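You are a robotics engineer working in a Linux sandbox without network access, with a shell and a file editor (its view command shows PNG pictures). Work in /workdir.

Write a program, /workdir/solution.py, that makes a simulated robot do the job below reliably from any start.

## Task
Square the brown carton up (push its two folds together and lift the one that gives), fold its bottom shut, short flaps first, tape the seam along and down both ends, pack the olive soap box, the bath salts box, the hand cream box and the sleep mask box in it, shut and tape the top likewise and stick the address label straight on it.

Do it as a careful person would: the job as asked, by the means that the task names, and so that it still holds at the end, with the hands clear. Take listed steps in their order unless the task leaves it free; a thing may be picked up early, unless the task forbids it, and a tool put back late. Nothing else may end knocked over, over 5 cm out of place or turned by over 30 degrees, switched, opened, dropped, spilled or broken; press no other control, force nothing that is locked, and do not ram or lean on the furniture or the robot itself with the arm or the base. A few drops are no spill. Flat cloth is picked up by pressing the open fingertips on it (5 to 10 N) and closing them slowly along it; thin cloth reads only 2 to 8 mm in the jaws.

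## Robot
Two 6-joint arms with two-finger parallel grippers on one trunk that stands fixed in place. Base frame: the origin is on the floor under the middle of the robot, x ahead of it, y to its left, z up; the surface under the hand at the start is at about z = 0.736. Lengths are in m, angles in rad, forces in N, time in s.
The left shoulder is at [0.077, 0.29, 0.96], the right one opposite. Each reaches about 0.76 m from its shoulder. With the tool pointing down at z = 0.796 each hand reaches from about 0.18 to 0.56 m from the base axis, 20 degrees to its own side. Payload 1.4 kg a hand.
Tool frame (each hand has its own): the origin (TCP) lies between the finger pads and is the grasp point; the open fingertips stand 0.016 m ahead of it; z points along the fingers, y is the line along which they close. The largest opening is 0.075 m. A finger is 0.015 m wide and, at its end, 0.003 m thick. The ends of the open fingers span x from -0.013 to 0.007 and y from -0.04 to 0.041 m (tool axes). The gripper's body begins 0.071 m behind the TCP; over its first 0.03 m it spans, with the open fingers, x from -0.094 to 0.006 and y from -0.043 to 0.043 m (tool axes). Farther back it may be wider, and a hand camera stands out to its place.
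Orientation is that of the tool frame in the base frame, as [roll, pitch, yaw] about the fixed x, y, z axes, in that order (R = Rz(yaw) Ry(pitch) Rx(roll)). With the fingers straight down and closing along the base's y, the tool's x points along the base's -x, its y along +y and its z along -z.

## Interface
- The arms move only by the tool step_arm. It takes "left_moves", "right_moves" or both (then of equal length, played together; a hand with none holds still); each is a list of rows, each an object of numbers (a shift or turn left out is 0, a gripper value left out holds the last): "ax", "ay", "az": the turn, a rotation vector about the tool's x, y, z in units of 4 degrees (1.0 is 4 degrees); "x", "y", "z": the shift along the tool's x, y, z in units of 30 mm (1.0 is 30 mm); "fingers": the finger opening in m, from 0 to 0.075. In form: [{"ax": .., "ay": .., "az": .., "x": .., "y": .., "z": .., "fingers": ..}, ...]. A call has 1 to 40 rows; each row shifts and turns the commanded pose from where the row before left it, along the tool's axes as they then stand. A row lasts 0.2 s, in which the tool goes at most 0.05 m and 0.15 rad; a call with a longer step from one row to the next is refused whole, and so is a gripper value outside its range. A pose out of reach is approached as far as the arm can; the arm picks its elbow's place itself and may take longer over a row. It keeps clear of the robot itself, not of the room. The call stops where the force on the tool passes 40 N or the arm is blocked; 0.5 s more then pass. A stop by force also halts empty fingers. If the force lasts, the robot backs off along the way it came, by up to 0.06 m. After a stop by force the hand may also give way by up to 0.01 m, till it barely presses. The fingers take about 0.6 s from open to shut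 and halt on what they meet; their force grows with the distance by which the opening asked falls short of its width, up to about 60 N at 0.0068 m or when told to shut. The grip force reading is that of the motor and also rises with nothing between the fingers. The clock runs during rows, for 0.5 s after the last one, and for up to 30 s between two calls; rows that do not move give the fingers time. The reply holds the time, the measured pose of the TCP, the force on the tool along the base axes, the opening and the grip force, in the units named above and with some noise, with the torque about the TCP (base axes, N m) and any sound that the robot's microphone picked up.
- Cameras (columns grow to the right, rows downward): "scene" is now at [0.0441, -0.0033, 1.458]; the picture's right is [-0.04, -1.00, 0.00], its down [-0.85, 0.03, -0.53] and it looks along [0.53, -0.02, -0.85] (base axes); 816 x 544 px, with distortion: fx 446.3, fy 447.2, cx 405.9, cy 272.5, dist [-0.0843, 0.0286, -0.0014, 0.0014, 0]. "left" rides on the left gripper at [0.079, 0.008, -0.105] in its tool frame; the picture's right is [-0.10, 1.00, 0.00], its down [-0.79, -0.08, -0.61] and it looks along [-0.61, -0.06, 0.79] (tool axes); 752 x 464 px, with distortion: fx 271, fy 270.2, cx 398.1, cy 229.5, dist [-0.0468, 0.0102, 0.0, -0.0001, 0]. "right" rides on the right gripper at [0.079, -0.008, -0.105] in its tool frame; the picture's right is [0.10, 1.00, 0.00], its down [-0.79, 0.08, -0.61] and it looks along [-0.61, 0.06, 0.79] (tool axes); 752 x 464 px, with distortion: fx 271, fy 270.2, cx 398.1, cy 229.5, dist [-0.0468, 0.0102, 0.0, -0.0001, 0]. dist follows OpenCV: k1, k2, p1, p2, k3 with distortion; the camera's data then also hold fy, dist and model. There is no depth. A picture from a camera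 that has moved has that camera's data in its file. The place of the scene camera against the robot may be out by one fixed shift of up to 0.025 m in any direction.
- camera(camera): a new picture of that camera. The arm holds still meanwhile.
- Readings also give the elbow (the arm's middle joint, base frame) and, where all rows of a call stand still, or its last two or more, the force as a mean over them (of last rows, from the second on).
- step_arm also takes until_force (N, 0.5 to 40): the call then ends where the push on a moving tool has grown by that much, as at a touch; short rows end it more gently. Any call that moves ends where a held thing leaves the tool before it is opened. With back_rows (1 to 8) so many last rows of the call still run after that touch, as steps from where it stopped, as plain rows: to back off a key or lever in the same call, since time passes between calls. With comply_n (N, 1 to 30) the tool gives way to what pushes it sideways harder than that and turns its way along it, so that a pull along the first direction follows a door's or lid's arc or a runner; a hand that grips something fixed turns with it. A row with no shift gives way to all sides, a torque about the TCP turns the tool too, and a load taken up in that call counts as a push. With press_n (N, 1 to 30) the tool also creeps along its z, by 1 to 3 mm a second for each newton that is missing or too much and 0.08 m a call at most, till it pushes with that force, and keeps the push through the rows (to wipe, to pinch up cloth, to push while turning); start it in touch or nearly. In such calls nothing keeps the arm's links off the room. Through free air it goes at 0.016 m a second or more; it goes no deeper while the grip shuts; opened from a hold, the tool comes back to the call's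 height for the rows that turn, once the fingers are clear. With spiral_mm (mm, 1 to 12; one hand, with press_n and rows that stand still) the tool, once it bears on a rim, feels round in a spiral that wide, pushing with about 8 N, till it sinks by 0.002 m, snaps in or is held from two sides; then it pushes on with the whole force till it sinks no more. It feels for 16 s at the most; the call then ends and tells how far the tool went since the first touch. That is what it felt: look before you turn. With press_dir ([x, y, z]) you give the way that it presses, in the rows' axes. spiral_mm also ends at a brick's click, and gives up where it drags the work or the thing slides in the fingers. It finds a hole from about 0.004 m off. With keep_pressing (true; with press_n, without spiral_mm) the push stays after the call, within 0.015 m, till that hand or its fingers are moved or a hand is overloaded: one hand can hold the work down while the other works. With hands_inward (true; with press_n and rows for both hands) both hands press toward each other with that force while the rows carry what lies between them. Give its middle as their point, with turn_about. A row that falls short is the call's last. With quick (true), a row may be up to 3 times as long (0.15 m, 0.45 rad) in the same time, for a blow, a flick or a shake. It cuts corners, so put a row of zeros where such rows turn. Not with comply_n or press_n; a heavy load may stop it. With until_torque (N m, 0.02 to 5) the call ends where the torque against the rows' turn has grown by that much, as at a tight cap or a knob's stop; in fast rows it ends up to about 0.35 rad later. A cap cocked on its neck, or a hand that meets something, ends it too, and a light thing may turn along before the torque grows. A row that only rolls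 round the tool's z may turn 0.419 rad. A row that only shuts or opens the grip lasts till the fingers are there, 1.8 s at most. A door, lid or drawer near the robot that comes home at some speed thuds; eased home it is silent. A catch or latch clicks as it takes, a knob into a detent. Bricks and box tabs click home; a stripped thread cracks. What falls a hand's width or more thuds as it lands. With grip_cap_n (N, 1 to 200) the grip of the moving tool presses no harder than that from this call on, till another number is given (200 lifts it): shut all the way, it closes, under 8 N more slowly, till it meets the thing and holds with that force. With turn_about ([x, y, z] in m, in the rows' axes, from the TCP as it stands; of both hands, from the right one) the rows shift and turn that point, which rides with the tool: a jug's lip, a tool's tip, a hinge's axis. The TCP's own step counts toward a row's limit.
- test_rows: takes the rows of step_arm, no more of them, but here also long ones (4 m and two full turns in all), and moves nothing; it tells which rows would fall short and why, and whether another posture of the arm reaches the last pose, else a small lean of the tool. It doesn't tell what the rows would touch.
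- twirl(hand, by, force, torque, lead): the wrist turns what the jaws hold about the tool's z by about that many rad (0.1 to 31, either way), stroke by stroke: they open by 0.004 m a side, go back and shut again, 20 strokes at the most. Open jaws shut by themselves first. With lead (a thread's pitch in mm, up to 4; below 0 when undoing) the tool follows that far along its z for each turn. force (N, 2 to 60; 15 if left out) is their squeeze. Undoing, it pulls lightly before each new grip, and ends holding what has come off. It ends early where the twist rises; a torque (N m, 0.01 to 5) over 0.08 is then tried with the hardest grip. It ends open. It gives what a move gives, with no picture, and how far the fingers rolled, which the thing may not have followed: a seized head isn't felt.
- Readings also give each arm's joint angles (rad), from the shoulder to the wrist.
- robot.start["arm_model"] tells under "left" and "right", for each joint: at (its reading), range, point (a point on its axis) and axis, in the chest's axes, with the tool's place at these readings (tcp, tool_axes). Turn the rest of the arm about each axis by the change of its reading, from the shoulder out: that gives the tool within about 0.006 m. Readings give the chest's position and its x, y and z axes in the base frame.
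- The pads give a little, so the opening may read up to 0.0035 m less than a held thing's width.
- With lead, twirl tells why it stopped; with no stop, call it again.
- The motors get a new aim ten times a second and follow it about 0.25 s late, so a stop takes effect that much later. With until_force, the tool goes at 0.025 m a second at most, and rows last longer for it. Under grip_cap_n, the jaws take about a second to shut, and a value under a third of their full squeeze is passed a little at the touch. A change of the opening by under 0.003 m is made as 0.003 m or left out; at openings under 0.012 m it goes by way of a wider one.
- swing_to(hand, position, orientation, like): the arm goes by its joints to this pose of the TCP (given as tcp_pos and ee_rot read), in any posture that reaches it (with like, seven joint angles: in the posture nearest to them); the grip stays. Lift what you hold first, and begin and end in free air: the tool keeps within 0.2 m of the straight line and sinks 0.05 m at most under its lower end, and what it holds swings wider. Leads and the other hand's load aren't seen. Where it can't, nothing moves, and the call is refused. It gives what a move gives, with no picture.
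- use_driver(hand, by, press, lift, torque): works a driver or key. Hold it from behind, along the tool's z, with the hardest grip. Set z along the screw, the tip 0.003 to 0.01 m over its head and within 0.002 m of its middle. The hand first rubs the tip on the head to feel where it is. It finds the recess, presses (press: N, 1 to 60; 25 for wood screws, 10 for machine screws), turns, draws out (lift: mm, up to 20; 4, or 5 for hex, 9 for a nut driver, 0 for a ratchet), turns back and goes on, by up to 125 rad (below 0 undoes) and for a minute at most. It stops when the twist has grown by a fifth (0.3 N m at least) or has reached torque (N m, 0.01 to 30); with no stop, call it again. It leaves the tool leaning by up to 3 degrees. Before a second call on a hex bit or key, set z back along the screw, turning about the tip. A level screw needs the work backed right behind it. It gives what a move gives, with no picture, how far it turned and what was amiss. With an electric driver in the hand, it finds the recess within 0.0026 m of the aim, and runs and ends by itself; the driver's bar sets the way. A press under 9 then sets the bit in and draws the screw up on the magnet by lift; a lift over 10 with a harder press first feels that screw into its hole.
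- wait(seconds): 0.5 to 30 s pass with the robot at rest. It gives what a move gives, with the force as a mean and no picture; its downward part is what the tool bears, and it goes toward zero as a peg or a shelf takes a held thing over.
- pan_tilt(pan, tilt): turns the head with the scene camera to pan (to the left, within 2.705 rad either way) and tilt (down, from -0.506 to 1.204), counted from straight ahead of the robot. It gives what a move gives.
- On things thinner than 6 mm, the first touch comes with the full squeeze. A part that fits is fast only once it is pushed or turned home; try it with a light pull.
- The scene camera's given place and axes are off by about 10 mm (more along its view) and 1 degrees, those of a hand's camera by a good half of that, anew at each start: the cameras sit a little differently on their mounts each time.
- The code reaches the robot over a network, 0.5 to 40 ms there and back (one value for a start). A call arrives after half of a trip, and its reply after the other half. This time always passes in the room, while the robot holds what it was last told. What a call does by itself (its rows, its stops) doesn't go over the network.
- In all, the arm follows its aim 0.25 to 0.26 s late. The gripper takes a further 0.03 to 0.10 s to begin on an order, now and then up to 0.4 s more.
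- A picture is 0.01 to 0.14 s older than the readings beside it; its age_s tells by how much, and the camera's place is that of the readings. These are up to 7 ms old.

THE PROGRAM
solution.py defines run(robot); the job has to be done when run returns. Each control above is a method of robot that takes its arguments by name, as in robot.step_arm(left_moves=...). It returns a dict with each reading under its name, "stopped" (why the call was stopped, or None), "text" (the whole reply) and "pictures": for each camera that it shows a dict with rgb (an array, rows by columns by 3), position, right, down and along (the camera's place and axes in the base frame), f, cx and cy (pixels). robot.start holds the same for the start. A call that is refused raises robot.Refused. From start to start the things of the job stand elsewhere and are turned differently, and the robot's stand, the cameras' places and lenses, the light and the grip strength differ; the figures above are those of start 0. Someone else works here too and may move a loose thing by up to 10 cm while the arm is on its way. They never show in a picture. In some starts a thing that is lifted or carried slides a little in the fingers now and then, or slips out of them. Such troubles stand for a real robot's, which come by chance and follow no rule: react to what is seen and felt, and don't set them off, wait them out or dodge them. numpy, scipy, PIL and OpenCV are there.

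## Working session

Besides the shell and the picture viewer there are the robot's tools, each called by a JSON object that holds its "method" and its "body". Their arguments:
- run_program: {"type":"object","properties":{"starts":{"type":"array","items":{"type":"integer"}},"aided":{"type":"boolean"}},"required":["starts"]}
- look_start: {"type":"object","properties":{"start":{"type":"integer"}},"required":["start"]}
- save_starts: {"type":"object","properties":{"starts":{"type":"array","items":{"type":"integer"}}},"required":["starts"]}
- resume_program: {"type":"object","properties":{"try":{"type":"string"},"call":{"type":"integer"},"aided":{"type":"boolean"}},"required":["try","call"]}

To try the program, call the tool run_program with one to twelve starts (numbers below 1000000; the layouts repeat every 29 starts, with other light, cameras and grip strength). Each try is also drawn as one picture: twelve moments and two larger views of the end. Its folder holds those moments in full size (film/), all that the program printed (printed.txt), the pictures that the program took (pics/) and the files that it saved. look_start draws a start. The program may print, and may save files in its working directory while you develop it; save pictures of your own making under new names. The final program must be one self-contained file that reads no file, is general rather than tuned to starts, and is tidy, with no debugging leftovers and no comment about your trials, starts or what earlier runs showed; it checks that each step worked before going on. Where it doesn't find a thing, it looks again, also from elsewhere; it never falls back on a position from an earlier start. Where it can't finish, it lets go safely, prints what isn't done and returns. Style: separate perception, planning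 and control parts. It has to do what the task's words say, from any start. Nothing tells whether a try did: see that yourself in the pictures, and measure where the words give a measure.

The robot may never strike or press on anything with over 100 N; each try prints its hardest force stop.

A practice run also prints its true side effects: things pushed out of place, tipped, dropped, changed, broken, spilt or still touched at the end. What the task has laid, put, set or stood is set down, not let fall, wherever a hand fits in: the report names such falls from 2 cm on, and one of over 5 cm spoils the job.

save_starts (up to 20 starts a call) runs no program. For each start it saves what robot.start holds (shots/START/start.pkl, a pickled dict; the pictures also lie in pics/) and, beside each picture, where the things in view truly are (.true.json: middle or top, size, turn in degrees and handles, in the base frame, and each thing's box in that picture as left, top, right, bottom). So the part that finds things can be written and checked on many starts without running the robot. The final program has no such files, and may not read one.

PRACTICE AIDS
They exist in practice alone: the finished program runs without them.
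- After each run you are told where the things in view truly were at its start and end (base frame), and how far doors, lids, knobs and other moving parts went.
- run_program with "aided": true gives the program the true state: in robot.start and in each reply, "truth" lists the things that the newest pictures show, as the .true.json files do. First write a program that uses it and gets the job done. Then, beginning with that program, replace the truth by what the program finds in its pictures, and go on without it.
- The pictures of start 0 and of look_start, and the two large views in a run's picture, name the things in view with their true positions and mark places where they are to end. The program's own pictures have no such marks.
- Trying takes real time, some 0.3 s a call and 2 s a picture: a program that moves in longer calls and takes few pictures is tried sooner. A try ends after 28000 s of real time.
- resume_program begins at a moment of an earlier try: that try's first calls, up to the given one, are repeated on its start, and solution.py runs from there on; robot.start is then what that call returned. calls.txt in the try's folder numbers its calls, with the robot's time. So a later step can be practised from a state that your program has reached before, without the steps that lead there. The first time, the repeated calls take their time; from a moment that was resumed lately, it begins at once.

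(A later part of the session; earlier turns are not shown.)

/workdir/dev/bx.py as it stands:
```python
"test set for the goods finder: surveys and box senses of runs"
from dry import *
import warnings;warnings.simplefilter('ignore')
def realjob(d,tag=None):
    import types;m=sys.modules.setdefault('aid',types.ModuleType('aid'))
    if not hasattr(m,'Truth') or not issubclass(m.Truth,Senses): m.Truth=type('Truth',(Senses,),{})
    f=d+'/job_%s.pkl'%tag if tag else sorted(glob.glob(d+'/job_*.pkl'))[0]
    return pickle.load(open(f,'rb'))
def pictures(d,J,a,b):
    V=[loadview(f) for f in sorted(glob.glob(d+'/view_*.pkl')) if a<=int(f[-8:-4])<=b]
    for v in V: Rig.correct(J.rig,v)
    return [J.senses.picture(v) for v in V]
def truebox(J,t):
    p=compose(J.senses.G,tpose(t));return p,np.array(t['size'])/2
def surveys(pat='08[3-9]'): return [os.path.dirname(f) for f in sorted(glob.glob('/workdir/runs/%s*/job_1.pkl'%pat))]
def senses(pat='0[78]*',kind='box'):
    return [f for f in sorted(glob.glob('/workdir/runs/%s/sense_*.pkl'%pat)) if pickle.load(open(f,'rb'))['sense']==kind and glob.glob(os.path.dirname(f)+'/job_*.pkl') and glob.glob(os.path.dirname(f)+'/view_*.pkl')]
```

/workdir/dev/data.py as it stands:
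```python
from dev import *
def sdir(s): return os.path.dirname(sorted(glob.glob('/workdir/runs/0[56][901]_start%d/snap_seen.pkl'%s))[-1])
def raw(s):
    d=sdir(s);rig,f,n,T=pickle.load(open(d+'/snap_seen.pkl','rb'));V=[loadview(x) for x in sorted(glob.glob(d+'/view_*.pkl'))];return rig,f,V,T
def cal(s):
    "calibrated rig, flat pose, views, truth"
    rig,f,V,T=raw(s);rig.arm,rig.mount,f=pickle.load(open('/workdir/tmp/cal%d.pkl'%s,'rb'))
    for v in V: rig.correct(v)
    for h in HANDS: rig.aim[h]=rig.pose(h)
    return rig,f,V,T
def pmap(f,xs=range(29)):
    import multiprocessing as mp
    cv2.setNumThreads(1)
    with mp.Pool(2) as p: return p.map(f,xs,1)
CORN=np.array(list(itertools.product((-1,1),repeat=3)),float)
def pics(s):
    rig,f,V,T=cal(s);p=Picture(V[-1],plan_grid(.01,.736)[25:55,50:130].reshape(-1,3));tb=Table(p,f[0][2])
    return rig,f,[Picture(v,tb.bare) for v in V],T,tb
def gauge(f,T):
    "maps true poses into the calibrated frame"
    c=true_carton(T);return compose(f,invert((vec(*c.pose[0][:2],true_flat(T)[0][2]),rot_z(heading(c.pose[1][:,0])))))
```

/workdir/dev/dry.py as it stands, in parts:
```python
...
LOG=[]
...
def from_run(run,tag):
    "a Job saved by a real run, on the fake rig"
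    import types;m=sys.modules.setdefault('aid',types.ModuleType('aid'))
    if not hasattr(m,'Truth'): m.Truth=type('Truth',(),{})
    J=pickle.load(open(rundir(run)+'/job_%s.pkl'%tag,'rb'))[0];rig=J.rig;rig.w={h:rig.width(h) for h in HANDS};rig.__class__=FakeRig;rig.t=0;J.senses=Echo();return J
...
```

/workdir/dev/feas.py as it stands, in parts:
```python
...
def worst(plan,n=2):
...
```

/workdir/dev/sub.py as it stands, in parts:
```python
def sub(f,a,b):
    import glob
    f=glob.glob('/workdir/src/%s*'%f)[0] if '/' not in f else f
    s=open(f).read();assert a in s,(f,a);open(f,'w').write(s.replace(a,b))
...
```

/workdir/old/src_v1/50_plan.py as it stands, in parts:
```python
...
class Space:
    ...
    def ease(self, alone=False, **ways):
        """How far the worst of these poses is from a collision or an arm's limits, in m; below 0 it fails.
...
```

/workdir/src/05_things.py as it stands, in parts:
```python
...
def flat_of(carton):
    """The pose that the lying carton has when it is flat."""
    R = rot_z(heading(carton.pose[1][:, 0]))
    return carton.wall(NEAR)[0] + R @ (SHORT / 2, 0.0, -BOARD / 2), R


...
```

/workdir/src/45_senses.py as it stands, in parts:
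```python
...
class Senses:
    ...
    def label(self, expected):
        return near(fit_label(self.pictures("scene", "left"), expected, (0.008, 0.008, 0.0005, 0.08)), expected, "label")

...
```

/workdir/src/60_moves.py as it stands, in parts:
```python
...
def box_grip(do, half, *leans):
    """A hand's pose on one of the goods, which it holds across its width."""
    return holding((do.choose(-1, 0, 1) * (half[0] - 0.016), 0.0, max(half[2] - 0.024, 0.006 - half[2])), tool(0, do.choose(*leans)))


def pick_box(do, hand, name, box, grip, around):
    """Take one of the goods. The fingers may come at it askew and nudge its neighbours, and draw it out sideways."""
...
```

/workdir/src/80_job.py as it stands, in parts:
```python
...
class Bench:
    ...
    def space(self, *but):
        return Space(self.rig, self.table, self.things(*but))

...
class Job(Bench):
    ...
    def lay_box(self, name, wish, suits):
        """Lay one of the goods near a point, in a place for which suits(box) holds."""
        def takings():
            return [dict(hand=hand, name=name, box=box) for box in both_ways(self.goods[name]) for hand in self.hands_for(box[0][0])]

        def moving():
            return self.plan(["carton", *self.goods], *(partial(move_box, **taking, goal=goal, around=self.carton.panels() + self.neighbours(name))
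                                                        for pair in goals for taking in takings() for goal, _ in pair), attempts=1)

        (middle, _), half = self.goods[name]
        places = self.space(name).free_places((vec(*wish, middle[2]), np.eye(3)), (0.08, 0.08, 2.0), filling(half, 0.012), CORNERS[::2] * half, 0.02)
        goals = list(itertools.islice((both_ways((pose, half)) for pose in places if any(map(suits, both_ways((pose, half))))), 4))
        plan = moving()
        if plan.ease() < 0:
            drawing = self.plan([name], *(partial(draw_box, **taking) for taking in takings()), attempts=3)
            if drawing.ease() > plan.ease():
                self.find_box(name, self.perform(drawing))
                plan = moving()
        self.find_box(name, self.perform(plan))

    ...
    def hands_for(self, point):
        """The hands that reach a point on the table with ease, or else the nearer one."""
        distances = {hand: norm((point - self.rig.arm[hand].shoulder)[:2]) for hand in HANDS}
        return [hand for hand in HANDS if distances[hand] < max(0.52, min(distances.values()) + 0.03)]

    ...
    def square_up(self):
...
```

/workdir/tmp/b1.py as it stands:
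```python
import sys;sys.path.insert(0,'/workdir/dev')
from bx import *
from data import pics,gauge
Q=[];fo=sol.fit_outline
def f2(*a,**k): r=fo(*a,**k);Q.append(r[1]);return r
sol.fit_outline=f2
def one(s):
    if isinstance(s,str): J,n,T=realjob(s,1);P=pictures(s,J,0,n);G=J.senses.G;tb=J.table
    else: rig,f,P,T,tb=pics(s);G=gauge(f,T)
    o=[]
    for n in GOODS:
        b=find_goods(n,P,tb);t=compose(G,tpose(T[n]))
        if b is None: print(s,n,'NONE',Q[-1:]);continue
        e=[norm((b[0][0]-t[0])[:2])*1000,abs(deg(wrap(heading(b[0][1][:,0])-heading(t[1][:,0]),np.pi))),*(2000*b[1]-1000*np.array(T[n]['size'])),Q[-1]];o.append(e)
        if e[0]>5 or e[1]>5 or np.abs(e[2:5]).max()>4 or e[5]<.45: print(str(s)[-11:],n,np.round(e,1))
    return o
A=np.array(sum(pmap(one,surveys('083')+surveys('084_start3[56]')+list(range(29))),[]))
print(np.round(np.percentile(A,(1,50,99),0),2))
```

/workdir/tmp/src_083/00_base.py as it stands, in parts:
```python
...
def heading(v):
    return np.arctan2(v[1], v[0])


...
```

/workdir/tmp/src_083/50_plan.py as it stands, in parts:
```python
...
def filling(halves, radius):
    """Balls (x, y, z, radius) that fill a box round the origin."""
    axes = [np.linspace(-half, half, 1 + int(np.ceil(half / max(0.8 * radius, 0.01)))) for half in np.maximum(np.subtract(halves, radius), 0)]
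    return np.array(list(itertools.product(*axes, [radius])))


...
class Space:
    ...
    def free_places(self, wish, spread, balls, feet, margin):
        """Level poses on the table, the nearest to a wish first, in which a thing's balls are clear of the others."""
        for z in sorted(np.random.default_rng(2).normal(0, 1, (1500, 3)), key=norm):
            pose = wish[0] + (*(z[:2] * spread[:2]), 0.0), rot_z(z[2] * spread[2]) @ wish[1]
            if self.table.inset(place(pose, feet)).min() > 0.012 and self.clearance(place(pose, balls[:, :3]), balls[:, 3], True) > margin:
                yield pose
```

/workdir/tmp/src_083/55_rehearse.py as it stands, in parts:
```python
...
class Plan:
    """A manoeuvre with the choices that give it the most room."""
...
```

```bash
cd /workdir; cat dev/dry.py; cat dev/tr.sh; cat dev/sub.py
```

```text
"kinematic dry run of the whole job: dry.py starts [first last]"
from feas import *
class FakeRig(Rig):
    def joints(s,h): return s.arm[h].joints(s.aim[h])
    def width(s,h): return s.w[h]
    def settle(s,*a,**k): s.t+=.7*bool(a)
    def steer(s,h): pass
    def follow(s,paths,fingers=None,hold=0,**k):
        s.t+=.5+.2*(hold+max(map(len,paths.values())))
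        for h,p in paths.items(): s.aim[h]=p[-1]
        s.w.update(fingers or {})
class Echo:
    def __getattr__(s,n): return lambda e=None,*a:e
def take(s,hand,thickness,load=Load(),most=200): s.rig.w[hand]=max(thickness,.0004);s.bear(hand,load)
Performance.take=take
def find(J,name,finder,*places):
    J.rest();return {'carton':J.carton,'tape gun':J.gun,'label':J.label}.get(name) or J.goods.get(name) or finder.keywords['guess']
Bench.find=find;sol.tape_shares=lambda *a:[1]
LOG=[]
_perf=Job.perform;DONE=[];T0=[0]
def perform(s,p):
    if p.ease()<.001 or VERB: LOG.append('%s%s %s [%.0fs]'%(p.manoeuvre.func.__name__,brief(result(p)),worst(p),time.process_time()-T0[0]))
    DONE.append(p.manoeuvre.func.__name__)
    try: return _perf(s,p)
    finally: T0[0]=time.process_time()
Job.perform=perform;Performance.let_go=lambda s:0
VERB='-v' in sys.argv
def job(s):
    rig,f,B,g,l,tb=W(s);rig.__class__=FakeRig;rig.t=0;rig.w=dict.fromkeys(HANDS,OPEN)
    J=Job(rig,Echo());J.table,J.carton,J.goods,J.gun,J.gun_home,J.label=tb,lying(f,rad(2)),B,g,g,l;return J
def from_run(run,tag):
    "a Job saved by a real run, on the fake rig"
    import types;m=sys.modules.setdefault('aid',types.ModuleType('aid'))
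    if not hasattr(m,'Truth'): m.Truth=type('Truth',(),{})
    J=pickle.load(open(rundir(run)+'/job_%s.pkl'%tag,'rb'))[0];rig=J.rig;rig.w={h:rig.width(h) for h in HANDS};rig.__class__=FakeRig;rig.t=0;J.senses=Echo();return J
def at(s,a): J=job(s);J.__dict__.update(pickle.load(open('/workdir/tmp/dry%d_%d.pkl'%(s,a),'rb')));return J
def one(s):
    LOG.clear();DONE.clear();t=time.process_time();J=job(s);J.rest();end='ok'
    a,b=[int(x) for x in sys.argv[2:4]] if len(sys.argv)>3 else (1,99)
    if a>1: J.__dict__.update(pickle.load(open('/workdir/tmp/dry%d_%d.pkl'%(s,a),'rb')))
    try:
        for i,(n,f) in list(enumerate(J.steps()))[a:b+1]:
            f();pickle.dump({k:v for k,v in J.__dict__.items() if k!='senses'},open('/workdir/tmp/dry%d_%d.pkl'%(s,i+1),'wb'))
    except Unfinished as e: end='FAIL %d %s: %s'%(i,n,e)
    print('%d %s sim %.0f cpu %.0f %s'%(s,end,J.rig.t,time.process_time()-t,' '.join('%s*%d'%(k,DONE.count(k)) for k in('move_gun','shift_flat','shift_open','shift_shut','move_box') if k in DONE))+''.join('\n    '+l for l in LOG),flush=True)
if __name__=='__main__': pmap(one,eval(sys.argv[1]))
#!/bin/bash
# tr.sh run from to
awk -F'[# ]' -v a=$2 -v b=$3 '$2>=a&&$2<=b' $(ls -d /workdir/runs/$1* | head -1)/trace.txt | sed 's/ z\[-\?[01]\..*th/ th/; s/\[0 0 0 0 0 0 0 0\]//; s/ lag//g' | cut -c1-170
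def sub(f,a,b):
    import glob
    f=glob.glob('/workdir/src/%s*'%f)[0] if '/' not in f else f
    s=open(f).read();assert a in s,(f,a);open(f,'w').write(s.replace(a,b))
def between(f,a,b,new):
    import glob
    f=glob.glob('/workdir/src/%s*'%f)[0] if '/' not in f else f
    s=open(f).read();i=s.index(a);j=s.index(b,i+1) if b else len(s);open(f,'w').write(s[:i]+new+s[j:])
```

```bash
cd /workdir && sed -n 282,298p src/60_moves.py; dev/tr.sh 084_start37 140 175; cat runs/084_start37/log.txt | cut -c1-200 | tail -25
```

```text
    def seize(hand, R):
        do.among(carton.panels(but=ENDS + (SIDE_WALL[hand],)))
        do.move(0.015, **{hand: (grip(hand)[0], R)})
        do.take(hand, BOARD)

    def bend(hand):
        do.move(0.02, **{hand: [grip(hand, angle, 2) for angle in np.linspace(first[SIDE_WALL[hand]] + 10, 45, 3)]})

    R = approach("left", do.choose(-5, 0, 5))
    carton = do.see("carton", carton)
    seize("left", R)
    if first[RIGHT] < 60:
        leans, across, along = (do.choose(43, 50, 60), do.choose(28, 35, 55)), do.choose(-15, 0, 30), do.choose(-0.03, -0.02, 0.02)

        def tip(angle, force):
            return on_flap(carton, "right", angle, along, slanting(carton.pose, -np.interp(angle, (20, 70), leans), across, 180), force)

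#140 find carton d[-8 -1 1] r[0 0 0] th65 up[2 0 -1 -9] lo[0 0 0 0] ERR d[2 3 -3] r[0 0 1] th-2 up[2 2 1 0] lo[0 -1 0 0] ag0.87
#141 tuck:238 r[-3 -1 -1] P[1 0 1] w40.0 C[401 -172 872] y-96 th68 [0 -1 -1 -10 0 1 1 0]
#142 tuck:238 l[-3 2 -2] P[0 0 1] w40.0 C[401 -172 872] y-96 th68 [0 -1 -1 -10 0 1 0 0]
#143 tuck:238 l[0 1 -2] P[0 0 1] w40.0 r[2 1 -1] P[0 0 1] w40.0 C[401 -172 872] y-96 th68 [0 -1 -1 -10 0 1 0 0]
#144 tuck:238 l[0 -3 0] P[0 1 1] w40.0 r[1 -1 3] P[0 0 -1] w40.0 C[401 -172 872] y-96 th68 [0 -1 -1 -10 0 1 0 0]
#147 carton d[-1 -2 2] r[1 1 -1] th68 up[3 1 -1 -10] lo[0 0 0 0] ERR d[1 1 0] r[1 0 0] th0 up[3 3 1 -1] lo[0 -1 0 0] ag0.83
#148 tuck:241 l[0 -2 -1] P[0 1 2] w40.0 r[2 -1 3] P[0 0 -1] w40.0 C[401 -172 872] y-96 th68 [0 -1 -1 -10 0 1 0 0]
#149 tuck:243 l[1 -3 -1] P[-1 1 2] w2.6 C[400 -173 872] y-96 th68 [0 -1 -1 -10 0 1 0 0]
#150 tuck:243 r[2 -1 3] P[0 0 0] w2.7 C[400 -174 872] y-96 th68 [0 0 -1 -10 0 1 0 0]
#151 tuck:249 l[2 -2 -1] P[0 0 1] w2.6 r[2 0 3] P[0 0 -1] w2.6 C[400 -174 873] y-102 th90 [0 1 -1 -11 0 1 0 0]
#152 tuck:252 l[1 -2 0] P[-1 -2 1] w2.6 r[1 2 3] P[1 2 0] w2.6 C[399 -173 873] y-102 th90 [0 1 -1 1 0 1 0 0]
#153 tuck:253 l[-3 -5 -1] P[0 -3 0] w35.9 r[2 4 3] P[1 3 0] w2.6 C[398 -171 872] y-102 th90 [0 0 -1 16 0 1 0 0]
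#154 tuck:254 l[3 7 -3] P[0 1 -3] w35.4 r[0 -1 3] P[0 -2 0] w2.6 C[399 -172 872] y-102 th90 [0 0 -1 128 1 0 0 0]
#155 tuck:255 l[1 -3 0] P[0 0 1] w35.6 r[0 1 3] P[0 0 0] w2.6 C[399 -172 872] y-102 th90 [0 0 -1 69 0 1 0 0]
#156 tuck:256 r[1 1 3] P[0 0 0] w32.6 C[399 -172 872] y-102 th90 [0 0 -1 69 0 1 0 0]
#157 tuck:257 l[-1 -2 1] P[0 1 1] w35.6 r[-2 1 2] P[0 0 1] w32.6 C[399 -172 872] y-102 th90 [0 0 -1 69 0 1 0 0]
#158 rest:35 l[-2 1 0] P[0 0 0] w0.0 C[399 -172 872] y-102 th90 [0 0 -1 69 1 1 0 0]
#159 rest:35 r[0 -1 1] P[0 0 0] w0.0 C[399 -172 872] y-102 th90 [0 0 -1 69 0 1 0 0]
#162 find carton d[2 0 -1] r[0 0 1] th88 up[4 3 0 69] lo[0 0 0 0] ERR d[1 3 -1] r[1 0 2] th-1 up[3 3 1 0] lo[0 -1 0 0] ag0.86
#163 approach:279 l[2 1 -1] P[0 -1 0] w40.0 C[399 -173 872] y-102 th90 [0 0 -1 69 1 0 0 0]
#164 approach:279 l[0 0 -2] P[0 -1 0] w40.0 C[399 -173 872] y-102 th90 [0 0 -1 69 1 0 0 0]
#165 approach:279 l[0 -1 0] P[0 0 0] w40.0 C[399 -173 872] y-102 th90 [0 0 -1 69 1 0 0 0]
#168 carton d[0 0 1] r[0 0 0] th88 up[4 4 -1 67] lo[0 0 0 0] ERR d[2 3 0] r[1 1 1] th-2 up[4 4 1 -2] lo[-1 0 0 0] ag0.83
#169 seize:284 l[-2 0 -1] P[0 0 0] w40.0 C[399 -173 872] y-102 th90 [0 0 -1 69 1 0 0 0]
#170 seize:285 l[-1 -1 -1] P[0 1 0] w2.6 C[403 -173 872] y-101 th88 [2 0 -1 69 1 0 0 0]
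#171 fold_flaps:300 r[-2 1 -1] P[0 0 0] w0.0 C[403 -173 872] y-101 th88 [2 0 -1 69 0 1 0 0]
#172 fold_flaps:300 r[4 -2 4] P[0 1 -2] w0.0 C[403 -173 872] y-101 th88 [2 0 -1 69 0 1 0 0]
#173 fold_flaps:300 r[-2 1 -1] P[0 0 0] w0.0 C[403 -172 872] y-101 th88 [2 0 -1 69 0 1 0 0]
#174 fold_flaps:304 l[1 0 2] P[-1 -4 0] w2.6 r[0 -23 -12] P[1 8 -4] w0.0 C[407 -163 873] y-101 th93 [2 12 -2 69 1 1 0 0]
#175 fold_flaps:304 l[12 7 -1] P[-1 -1 -1] w2.6 r[14 -27 28] P[6 8 -26] w0.0 C[421 -156 872] y-98 th92 [2 16 -2 69 -6 1 0 0]
== step 1 at call 54 t 105 cpu 16
> #54 move_gun (0.41 -0.59 32) 
#57 gun d[6 1 0] r[0 0 0] ERR d[10 1 0] r[0 0 0]
> #67 open_up (0.44 -0.26 -73) 
> #99 stand_up (0.40 -0.18 -95) 
== step 2 at call 140 t 279 cpu 53
> #140 tuck (0.40 -0.17 -102) 
> #162 fold (0.45 -0.19 -54) 
Trouble with shutting and taping the bottom: the right hand has slipped or is caught.
> #202 fold (0.45 -0.18 -54) 
Trouble with shutting and taping the bottom: the right hand has slipped or is caught.
> #242 fold (0.45 -0.18 -54) 
Trouble with shutting and taping the bottom: the right hand has slipped or is caught.
== step end at call 262 t 453 cpu 72
```

```bash
cd /workdir && (timeout 500 python3 -u tmp/b1.py 2>&1 | tail -15); cat runs/084_start38/log.txt | cut -c1-250
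```

```text
083_start31 hand cream box [ 3.7  1.5 -3.7 -1.5 -1.3  0.4]
[[ 0.23  0.01 -2.92 -1.61 -1.22  0.46]
 [ 1.56  0.64 -0.28 -0.17 -0.06  0.66]
 [ 4.12  2.52  2.14  1.48  1.04  0.78]]
== step 1 at call 54 t 102 cpu 17
> #54 move_box (0.31 0.26 112) 
Trouble with squaring the carton up: there is no room for it.
Trouble with squaring the carton up: there is no room for it.
Trouble with squaring the carton up: there is no room for it.
== step end at call 119 t 163 cpu 128
```

```bash
cd /workdir && cat > tmp/d38.py <<'E'
import sys;sys.path.insert(0,'/workdir/dev')
from dry import *
import dry,traceback
dry.VERB=True
J=from_run('084_start38','1')
print({k:(np.round(v[0][0],2),round(deg(heading(v[0][1][:,0])))) for k,v in J.goods.items()},np.round(J.gun[0],2),deg(heading(J.gun[1][:,0])),np.round(flat_of(J.carton)[0],2),deg(heading(flat_of(J.carton)[1][:,0])),np.round(J.label[0],2))
t=time.process_time()
try: J.square_up()
except Unfinished: traceback.print_exc()
print('\n'.join(LOG),time.process_time()-t)
E
python3 tmp/d38.py 2>&1 | tail -30; cat src/50_plan.py | sed -n 60,126p; ls runs/084_start38 | head -30
```

```text
         ~~~~~~~~~~~^^
  File "/workdir/src/80_job.py", line 240, in square_up
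    self.find_carton(self.work_on_carton(partial(open_up, depths=dict(zip(HANDS, DEPTHS[self.attempt % 3])))))
                     ~~~~~~~~~~~~~~~~~~~^^^^^^^^^^^^^^^^^^^^^^^^^^^^^^^^^^^^^^^^^^^^^^^^^^^^^^^^^^^^^^^^^^^^^
  File "/workdir/src/80_job.py", line 181, in work_on_carton
    plan = self.arrange(["carton", *handled], [direct], shifts_left and shifts(self.carton, manoeuvre))
  File "/workdir/src/80_job.py", line 173, in arrange
    (self.lay_gun_ready if name == "gun" else partial(self.lay_box_aside, name))(
    ~~~~~~~~~~~~~~~~~~~~~~~~~~~~~~~~~~~~~~~~~~~~~~~~~~~~~~~~~~~~~~~~~~~~~~~~~~~~^
        lambda boxes: ease_with([(pose, half + 0.01) for pose, half in boxes]) > -0.001)
        ^^^^^^^^^^^^^^^^^^^^^^^^^^^^^^^^^^^^^^^^^^^^^^^^^^^^^^^^^^^^^^^^^^^^^^^^^^^^^^^^
  File "/workdir/src/80_job.py", line 228, in lay_box_aside
    self.lay_box(name, (0.36, 0.25), lambda box: harmless([box]) and Plan(
    ~~~~~~~~~~~~^^^^^^^^^^^^^^^^^^^^^^^^^^^^^^^^^^^^^^^^^^^^^^^^^^^^^^^^^^
        space, lambda do: pick_box(do, "left", name, box, box_grip(do, box[1], -30, -10, 20), around)).ease() > 0)
        ^^^^^^^^^^^^^^^^^^^^^^^^^^^^^^^^^^^^^^^^^^^^^^^^^^^^^^^^^^^^^^^^^^^^^^^^^^^^^^^^^^^^^^^^^^^^^^^^^^^^^^^^^^
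  File "/workdir/src/80_job.py", line 217, in lay_box
    plan = moving()
  File "/workdir/src/80_job.py", line 211, in moving
    return self.plan(["carton", *self.goods], *(partial(move_box, **taking, goal=goal, around=self.carton.panels() + self.neighbours(name))
           ~~~~~~~~~^^^^^^^^^^^^^^^^^^^^^^^^^^^^^^^^^^^^^^^^^^^^^^^^^^^^^^^^^^^^^^^^^^^^^^^^^^^^^^^^^^^^^^^^^^^^^^^^^^^^^^^^^^^^^^^^^^^^^^^
                                                for pair in goals for taking in takings() for goal, _ in pair), attempts=1)
                                                ^^^^^^^^^^^^^^^^^^^^^^^^^^^^^^^^^^^^^^^^^^^^^^^^^^^^^^^^^^^^^^^^^^^^^^^^^^^
  File "/workdir/src/80_job.py", line 146, in plan
    return best_plan(self.space(*handled), manoeuvres, attempts, self.wanted_room(), self.hints)
  File "/workdir/src/55_rehearse.py", line 188, in best_plan
    raise Unfinished("there is no room for it")
sol.Unfinished: there is no room for it
{'olive soap box': (array([ 0.36, -0.05,  0.76]), 87), 'bath salts box': (array([0.33, 0.11, 0.77]), 71), 'hand cream box': (array([ 0.44, -0.07,  0.76]), 71), 'sleep mask box': (array([0.44, 0.13, 0.76]), 11)} [ 0.43 -0.57  0.78] -19.71618521275434 [ 0.46 -0.27  0.75] 0.1834434138573693 [ 0.56 -0.02  0.82]
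move_box(0.31 0.26 112) 14 put_box:574 l.J6 [26s] 27.193803882
            (self.table.clearance(centres) - radii).min(), (centres[:, 2] - radii).min() - self.table.height, self.guard_room(hand, *told),
            arms_apart(posture, self.resting[OTHER[hand]]), self.table.inset(centres[:1 + len(self.load[hand].balls)]).mean() if self.load[hand].weight else 1])

    def route(self, hand, start, goal, margin=0.02):
        """Joint angles to pass on the way from start to goal: over the things, else along two random trees; or None."""
        arm, gaps = self.arm[hand], partial(self.gaps, hand)
        ends = [(q, np.minimum(margin, gaps(q)) - 0.002) for q in (start, goal)]

        def reach(a, b):
            """How far it is free from a toward b, as a fraction."""
            count = 1 + int(np.abs((b - a) * (1, 1, 1, 0.6, 0.5, 0.4)).max() / 0.035)
            for k in range(1, count + 1):
                q = a + (b - a) * k / count
                if (gaps(q) < np.minimum(*(least + 0.03 * norm(q - end) for end, least in ends)).clip(max=margin)).any():
                    return (k - 1) / count
            return 1.0

        for lifts in sorted(itertools.product((0.0, 0.06, 0.13, 0.2), repeat=2), key=sum):
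            raised = [above(arm.forward(q), lift) for q, lift in zip((start, goal), lifts) if lift]
            way = [start, *map(arm.joints, raised), goal]
            if all(arm.slack(pose) > 0.02 for pose in raised) and all(reach(a, b) == 1 for a, b in zip(way, way[1:])):
                return way[1:]
        rng, trees = np.random.default_rng(0), [[[start]], [[goal]]]
        low, high = JOINT_MIN + arm.offset + 0.03, JOINT_MAX + arm.offset - 0.03
        low[2] = 0.45
        for attempt in range(600):
            target = np.clip(rng.normal(start + (goal - start) * rng.random(), 0.25 + attempt / 300), low, high)
            for tree in trees[::1 - 2 * (attempt % 2)]:
                branch = min(tree, key=lambda branch: norm(branch[-1] - target))
                part = reach(branch[-1], target)
                if part == 0:
                    break
                target = branch[-1] + (target - branch[-1]) * part
                tree.append(branch + [target])
            if part == 1:
                stops = trees[0][-1] + trees[1][-1][-2::-1]
                stops = [a + (b - a) * t for a, b in zip(stops, stops[1:]) for t in (0, 1 / 3, 2 / 3)] + [goal]
                way = [0]
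                while way[-1] < len(stops) - 1:
                    way.append(next((k for k in range(len(stops) - 1, way[-1] + 1, -1)
                                     if reach(stops[way[-1]], stops[k]) == 1), way[-1] + 1))
                return [stops[k] for k in way[1:]]
        return None

    def viewpoints(self, hand, target, count, distances=(0.28, 0.48), margin=0.06):
        """Joint angles, as unlike each other as can be, at which a hand's camera sees a point beside its own fingers."""
        rng, good = np.random.default_rng(1), []
        eye, along, down = vec(0.079, 0.008 * SIDE[hand], -0.105), vec(-0.61, -0.06 * SIDE[hand], 0.79), vec(-0.79, 0.0, -0.61)
        for tried in range(12000):
            R = tool(rng.uniform(-130, 130), rng.uniform(-10, 60), rng.uniform(-70, 70))
            sight = R @ unit(along + rng.uniform(-0.5, -0.2) * down + rng.uniform(-0.4, 0.4) * Y)
            pose = holding(target - rng.uniform(*distances) * max(1, 0.75 + tried / 16000) * sight, R, eye)
            if sight[2] < -0.5 and self.arm[hand].slack(pose) > 0.12 and self.gaps(hand, self.arm[hand].joints(pose)).min() > margin:
                good.append(self.arm[hand].joints(pose))
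            if len(good) > count * max(15 - tried / 400, 4):
                break
        chosen = good[:1]
        while len(chosen) < min(count, len(good)):
            chosen.append(good[cdist(good, chosen).min(1).argmax()])
        return chosen

    def free_places(self, wish, spread, balls, feet, margin):
        """Level poses on the table, the nearest to a wish first, in which a thing's balls are clear of the others."""
        for z in sorted(np.random.default_rng(2).normal(0, 1, (1500, 3)), key=norm):
            pose = wish[0] + (*(z[:2] * spread[:2]), 0.0), rot_z(z[2] * spread[2]) @ wish[1]
            if self.table.inset(place(pose, feet)).min() > 0.012 and self.clearance(place(pose, balls[:, :3]), balls[:, 3], True) > margin:
                yield pose
calls.txt
film
film.png
job_1.pkl
job_c54.pkl
job_end.pkl
log.txt
pics
printed.txt
sense_0057.pkl
sense_0074.pkl
sense_0077.pkl
sense_0080.pkl
sense_0083.pkl
sense_0086.pkl
sense_0089.pkl
sense_0092.pkl
sense_0095.pkl
sense_0098.pkl
sense_0101.pkl
sense_0104.pkl
sense_0107.pkl
sense_0110.pkl
sense_0113.pkl
sense_0116.pkl
solution.py
trace.pkl
trace.txt
view_0005.pkl
view_0007.pkl
```

```bash
cd /workdir && cat > tmp/d38.py <<'E'
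import sys;sys.path.insert(0,'/workdir/dev')
from dry import *
import dry,traceback
dry.VERB=True
J=from_run('084_start38','1')
_lb=Job.lay_box_aside
def lb(s,name,harmless):
    n=[0,0]
    def h(b): r=harmless(b);n[0]+=1;n[1]+=r;return r
    try: _lb(s,name,h)
    finally: print(name,n,harmless([]))
Job.lay_box_aside=lb
_pl=Job.plan
def pl(s,h,*m,**k):
    t=time.process_time();p=_pl(s,h,*m,**k);print('  plan',p.manoeuvre.func.__name__,len(h),round(p.ease()*1000,1),worst(p),'%.0fs'%(time.process_time()-t));return p
Job.plan=pl
t=time.process_time()
try: J.square_up()
except Unfinished as e: print(e)
print('\n'.join(LOG),time.process_time()-t)
E
python3 tmp/d38.py 2>&1 | tail -30; sed -n 1,58p src/50_plan.py
```

```text
  plan open_up 1 -395.4 -395 lift_and_shear:167 l.reach, -378 lift_and_shear:149 l.reach 1s
  plan open_up 5 -395.4 -395 lift_and_shear:167 l.reach, -378 lift_and_shear:149 l.reach 1s
  plan open_up 6 -395.4 -395 lift_and_shear:167 l.reach, -378 lift_and_shear:149 l.reach 1s
  plan shift_flat 1 -39.0 -39 shift_flat:70 fit, -9 slide:44 fit 5s
  plan shift_flat 5 7.8 8 lift_and_shear:149 l.self 14s
  plan move_box 5 14.2 14 put_box:574 l.J6 1s
olive soap box [26, np.int64(26)] True
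hand cream box [10, np.int64(6)] True
there is no room for it
move_box(0.31 0.26 112) 14 put_box:574 l.J6 [25s] 26.509772672


# ======================================================================================
# Planning: what is in the way, and ways round it
# ======================================================================================

TRUNK = [((vec(*middle), np.eye(3)), vec(*half)) for middle, half in (
    ((-0.1, 0.0, 0.6), (0.249, 0.512, 0.287)), ((-0.03, 0.0, 1.2), (0.072, 0.052, 0.3)), ((0.0, 0.0, 1.45), (0.112, 0.102, 0.102)))]
GUARD = 0.018       # the robot keeps its commanded poses this far from its trunk and from each other


def box_gaps(boxes, centres):
    """The distance of each point from each box, below 0 inside; boxes by points."""
    middles, axes, halves = boxes
    beyond = np.abs((centres[None] - middles[:, None]) @ axes) - halves[:, None]
    return norm(np.maximum(beyond, 0), axis=2) + np.minimum(beyond.max(2), 0)


def filling(halves, radius):
    """Balls (x, y, z, radius) that fill a box round the origin."""
    axes = [np.linspace(-half, half, 1 + int(np.ceil(half / max(0.8 * radius, 0.01)))) for half in np.maximum(np.subtract(halves, radius), 0)]
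    return np.array(list(itertools.product(*axes, [radius])))


def arms_apart(*postures):
    """By how much the two arms are farther apart than they must be."""
    return min((cdist(a[0], b[0]) - b[1] - a[1][:, None]).min() - least for a, b, least in zip(*postures, (0.008, GUARD)))


class Space:
    """The room that the arms have: between the table, the robot itself and the things, given as boxes."""

    def __init__(self, rig, table, boxes, **widths):
        self.arm, self.load, self.table, self.things, self.boxes = rig.arm, dict(rig.load), table, boxes, stacked(TRUNK + boxes)
        self.columns = stacked(TRUNK + [(pose, half + (np.abs(pose[1][2]) > 0.7)) for pose, half in boxes])
        self.widths = {hand: max(widths.get(hand, 0.0), rig.width(hand)) for hand in HANDS}
        self.poses = {hand: rig.aim[hand][:2] for hand in HANDS}
        self.trunk, self.resting = stacked(TRUNK), {hand: self.posture(hand, rig.joints(hand)) for hand in HANDS}

    def posture(self, hand, q, width=None, load=None, push=np.zeros(3)):
        """An arm's balls, where they truly are and where the robot is told to have them."""
        arm, width, load = self.arm[hand], self.widths[hand] if width is None else width, load or self.load[hand]
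        told = arm.to_reading(q) + (arm.strain(q, load, push) if push.any() else 0)
        return arm.balls(q, width, load), NOMINAL[hand].balls(told, width)

    def clearance(self, centres, radii, sideways=False):
        """The least distance of some balls to the things and the trunk."""
        return (np.minimum(self.table.clearance(centres), box_gaps(self.columns if sideways else self.boxes, centres).min(0)) - radii).min()

    def guard_room(self, hand, centres, radii):
        """How much farther than the robot demands an arm is from the trunk, and its hand from its own upper arm."""
        shoulder = NOMINAL[hand].shoulder
        own = (cdist(centres[:-14], np.vstack([centres[-5:], shoulder, shoulder - 0.05 * UP])).min(1) - radii[:-14]).min() - 0.04
        return min(own, (box_gaps(self.trunk, centres) - radii).min()) - GUARD

    def gaps(self, hand, q):
        """The least distances of an arm to each of the things, and of what it carries to the table's edge."""
        (centres, radii), told = posture = self.posture(hand, q)
```

View /workdir/runs/084_start38/film.png

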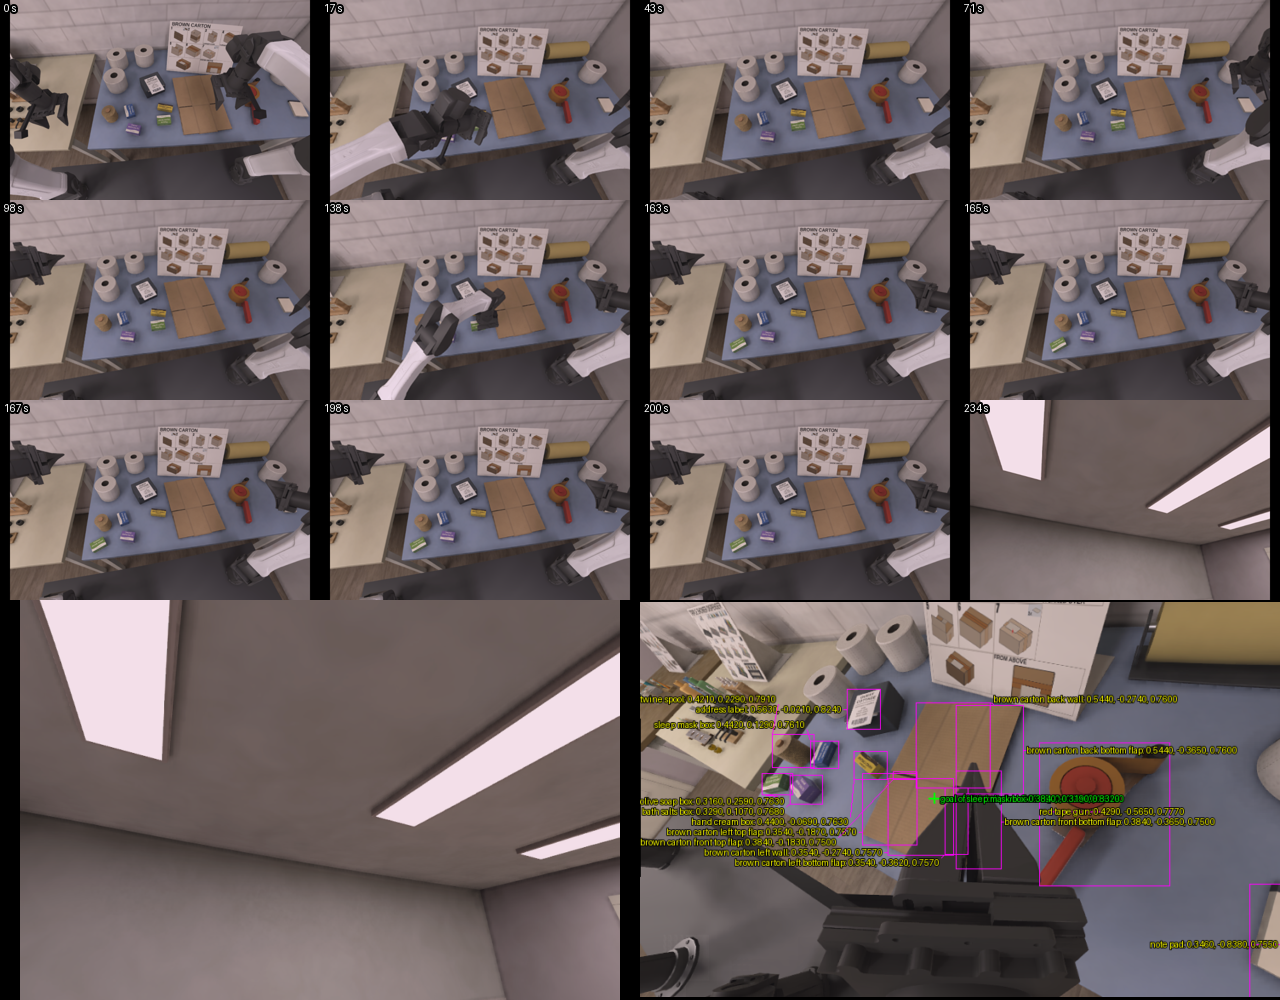

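```bash
cd /workdir && cat > tmp/e.py <<'E'
import sys;sys.path.insert(0,'dev')
from sub import *
sub('80','''        places = self.space(name).free_places((vec(*wish, middle[2]), np.eye(3)), (0.08, 0.08, 2.0), filling(half, 0.012), CORNERS[::2] * half, 0.02)
''','''        places = (pose for spread, margin in (((0.08, 0.08, 2.0), 0.02), ((0.08, 0.2, 2.0), 0.012), ((0.1, 0.5, 2.0), 0.01)) for pose in
                  self.space(name).free_places((vec(*wish, middle[2]), np.eye(3)), spread, filling(half, 0.012), CORNERS[::2] * half, margin))
''')
sub('80','''        self.lay_box(name, (0.36, 0.25), lambda box: harmless([box]) and Plan(
            space, lambda do: pick_box(do, "left", name, box, box_grip(do, box[1], -30, -10, 20), around)).ease() > 0)''',
'''        self.lay_box(name, (0.36, 0.25), lambda box: any(
            Plan(space, lambda do: pick_box(do, hand, name, box, box_grip(do, box[1], -30, -10, 20), around)).ease() > 0
            for hand in self.hands_for(box[0][0])) and harmless([box]))''')
E
python3 tmp/e.py; python3 tmp/d38.py 2>&1 | tail -30
```

```text
  plan open_up 1 -395.4 -395 lift_and_shear:167 l.reach, -378 lift_and_shear:149 l.reach 1s
  plan open_up 5 -395.4 -395 lift_and_shear:167 l.reach, -378 lift_and_shear:149 l.reach 1s
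  plan open_up 6 -395.4 -395 lift_and_shear:167 l.reach, -378 lift_and_shear:149 l.reach 1s
  plan shift_flat 1 -39.0 -39 shift_flat:70 fit, -9 slide:44 fit 5s
  plan shift_flat 5 7.8 8 lift_and_shear:149 l.self 13s
  plan move_box 5 14.2 14 put_box:574 l.J6 1s
olive soap box [4, np.int64(4)] True
  plan move_box 5 11.5 11 pick_box:560 r.things 1s
hand cream box [7, np.int64(4)] True
  plan open_up 1 7.6 8 lift_and_shear:149 l.self 2s
  plan stand_up 1 9.2 9 lift_and_shear:149 l.self 8s
move_box(0.31 0.26 112) 14 put_box:574 l.J6 [23s]
move_box(0.40 0.07 -42) 11 pick_box:560 r.things [2s]
shift_flat(0.40 -0.28 -92) 8 lift_and_shear:149 l.self [0s]
open_up(0.41 -0.26 -92) 8 lift_and_shear:149 l.self [2s]
stand_up(0.37 -0.14 -83) 9 lift_and_shear:149 l.self [9s] 37.656128103
```

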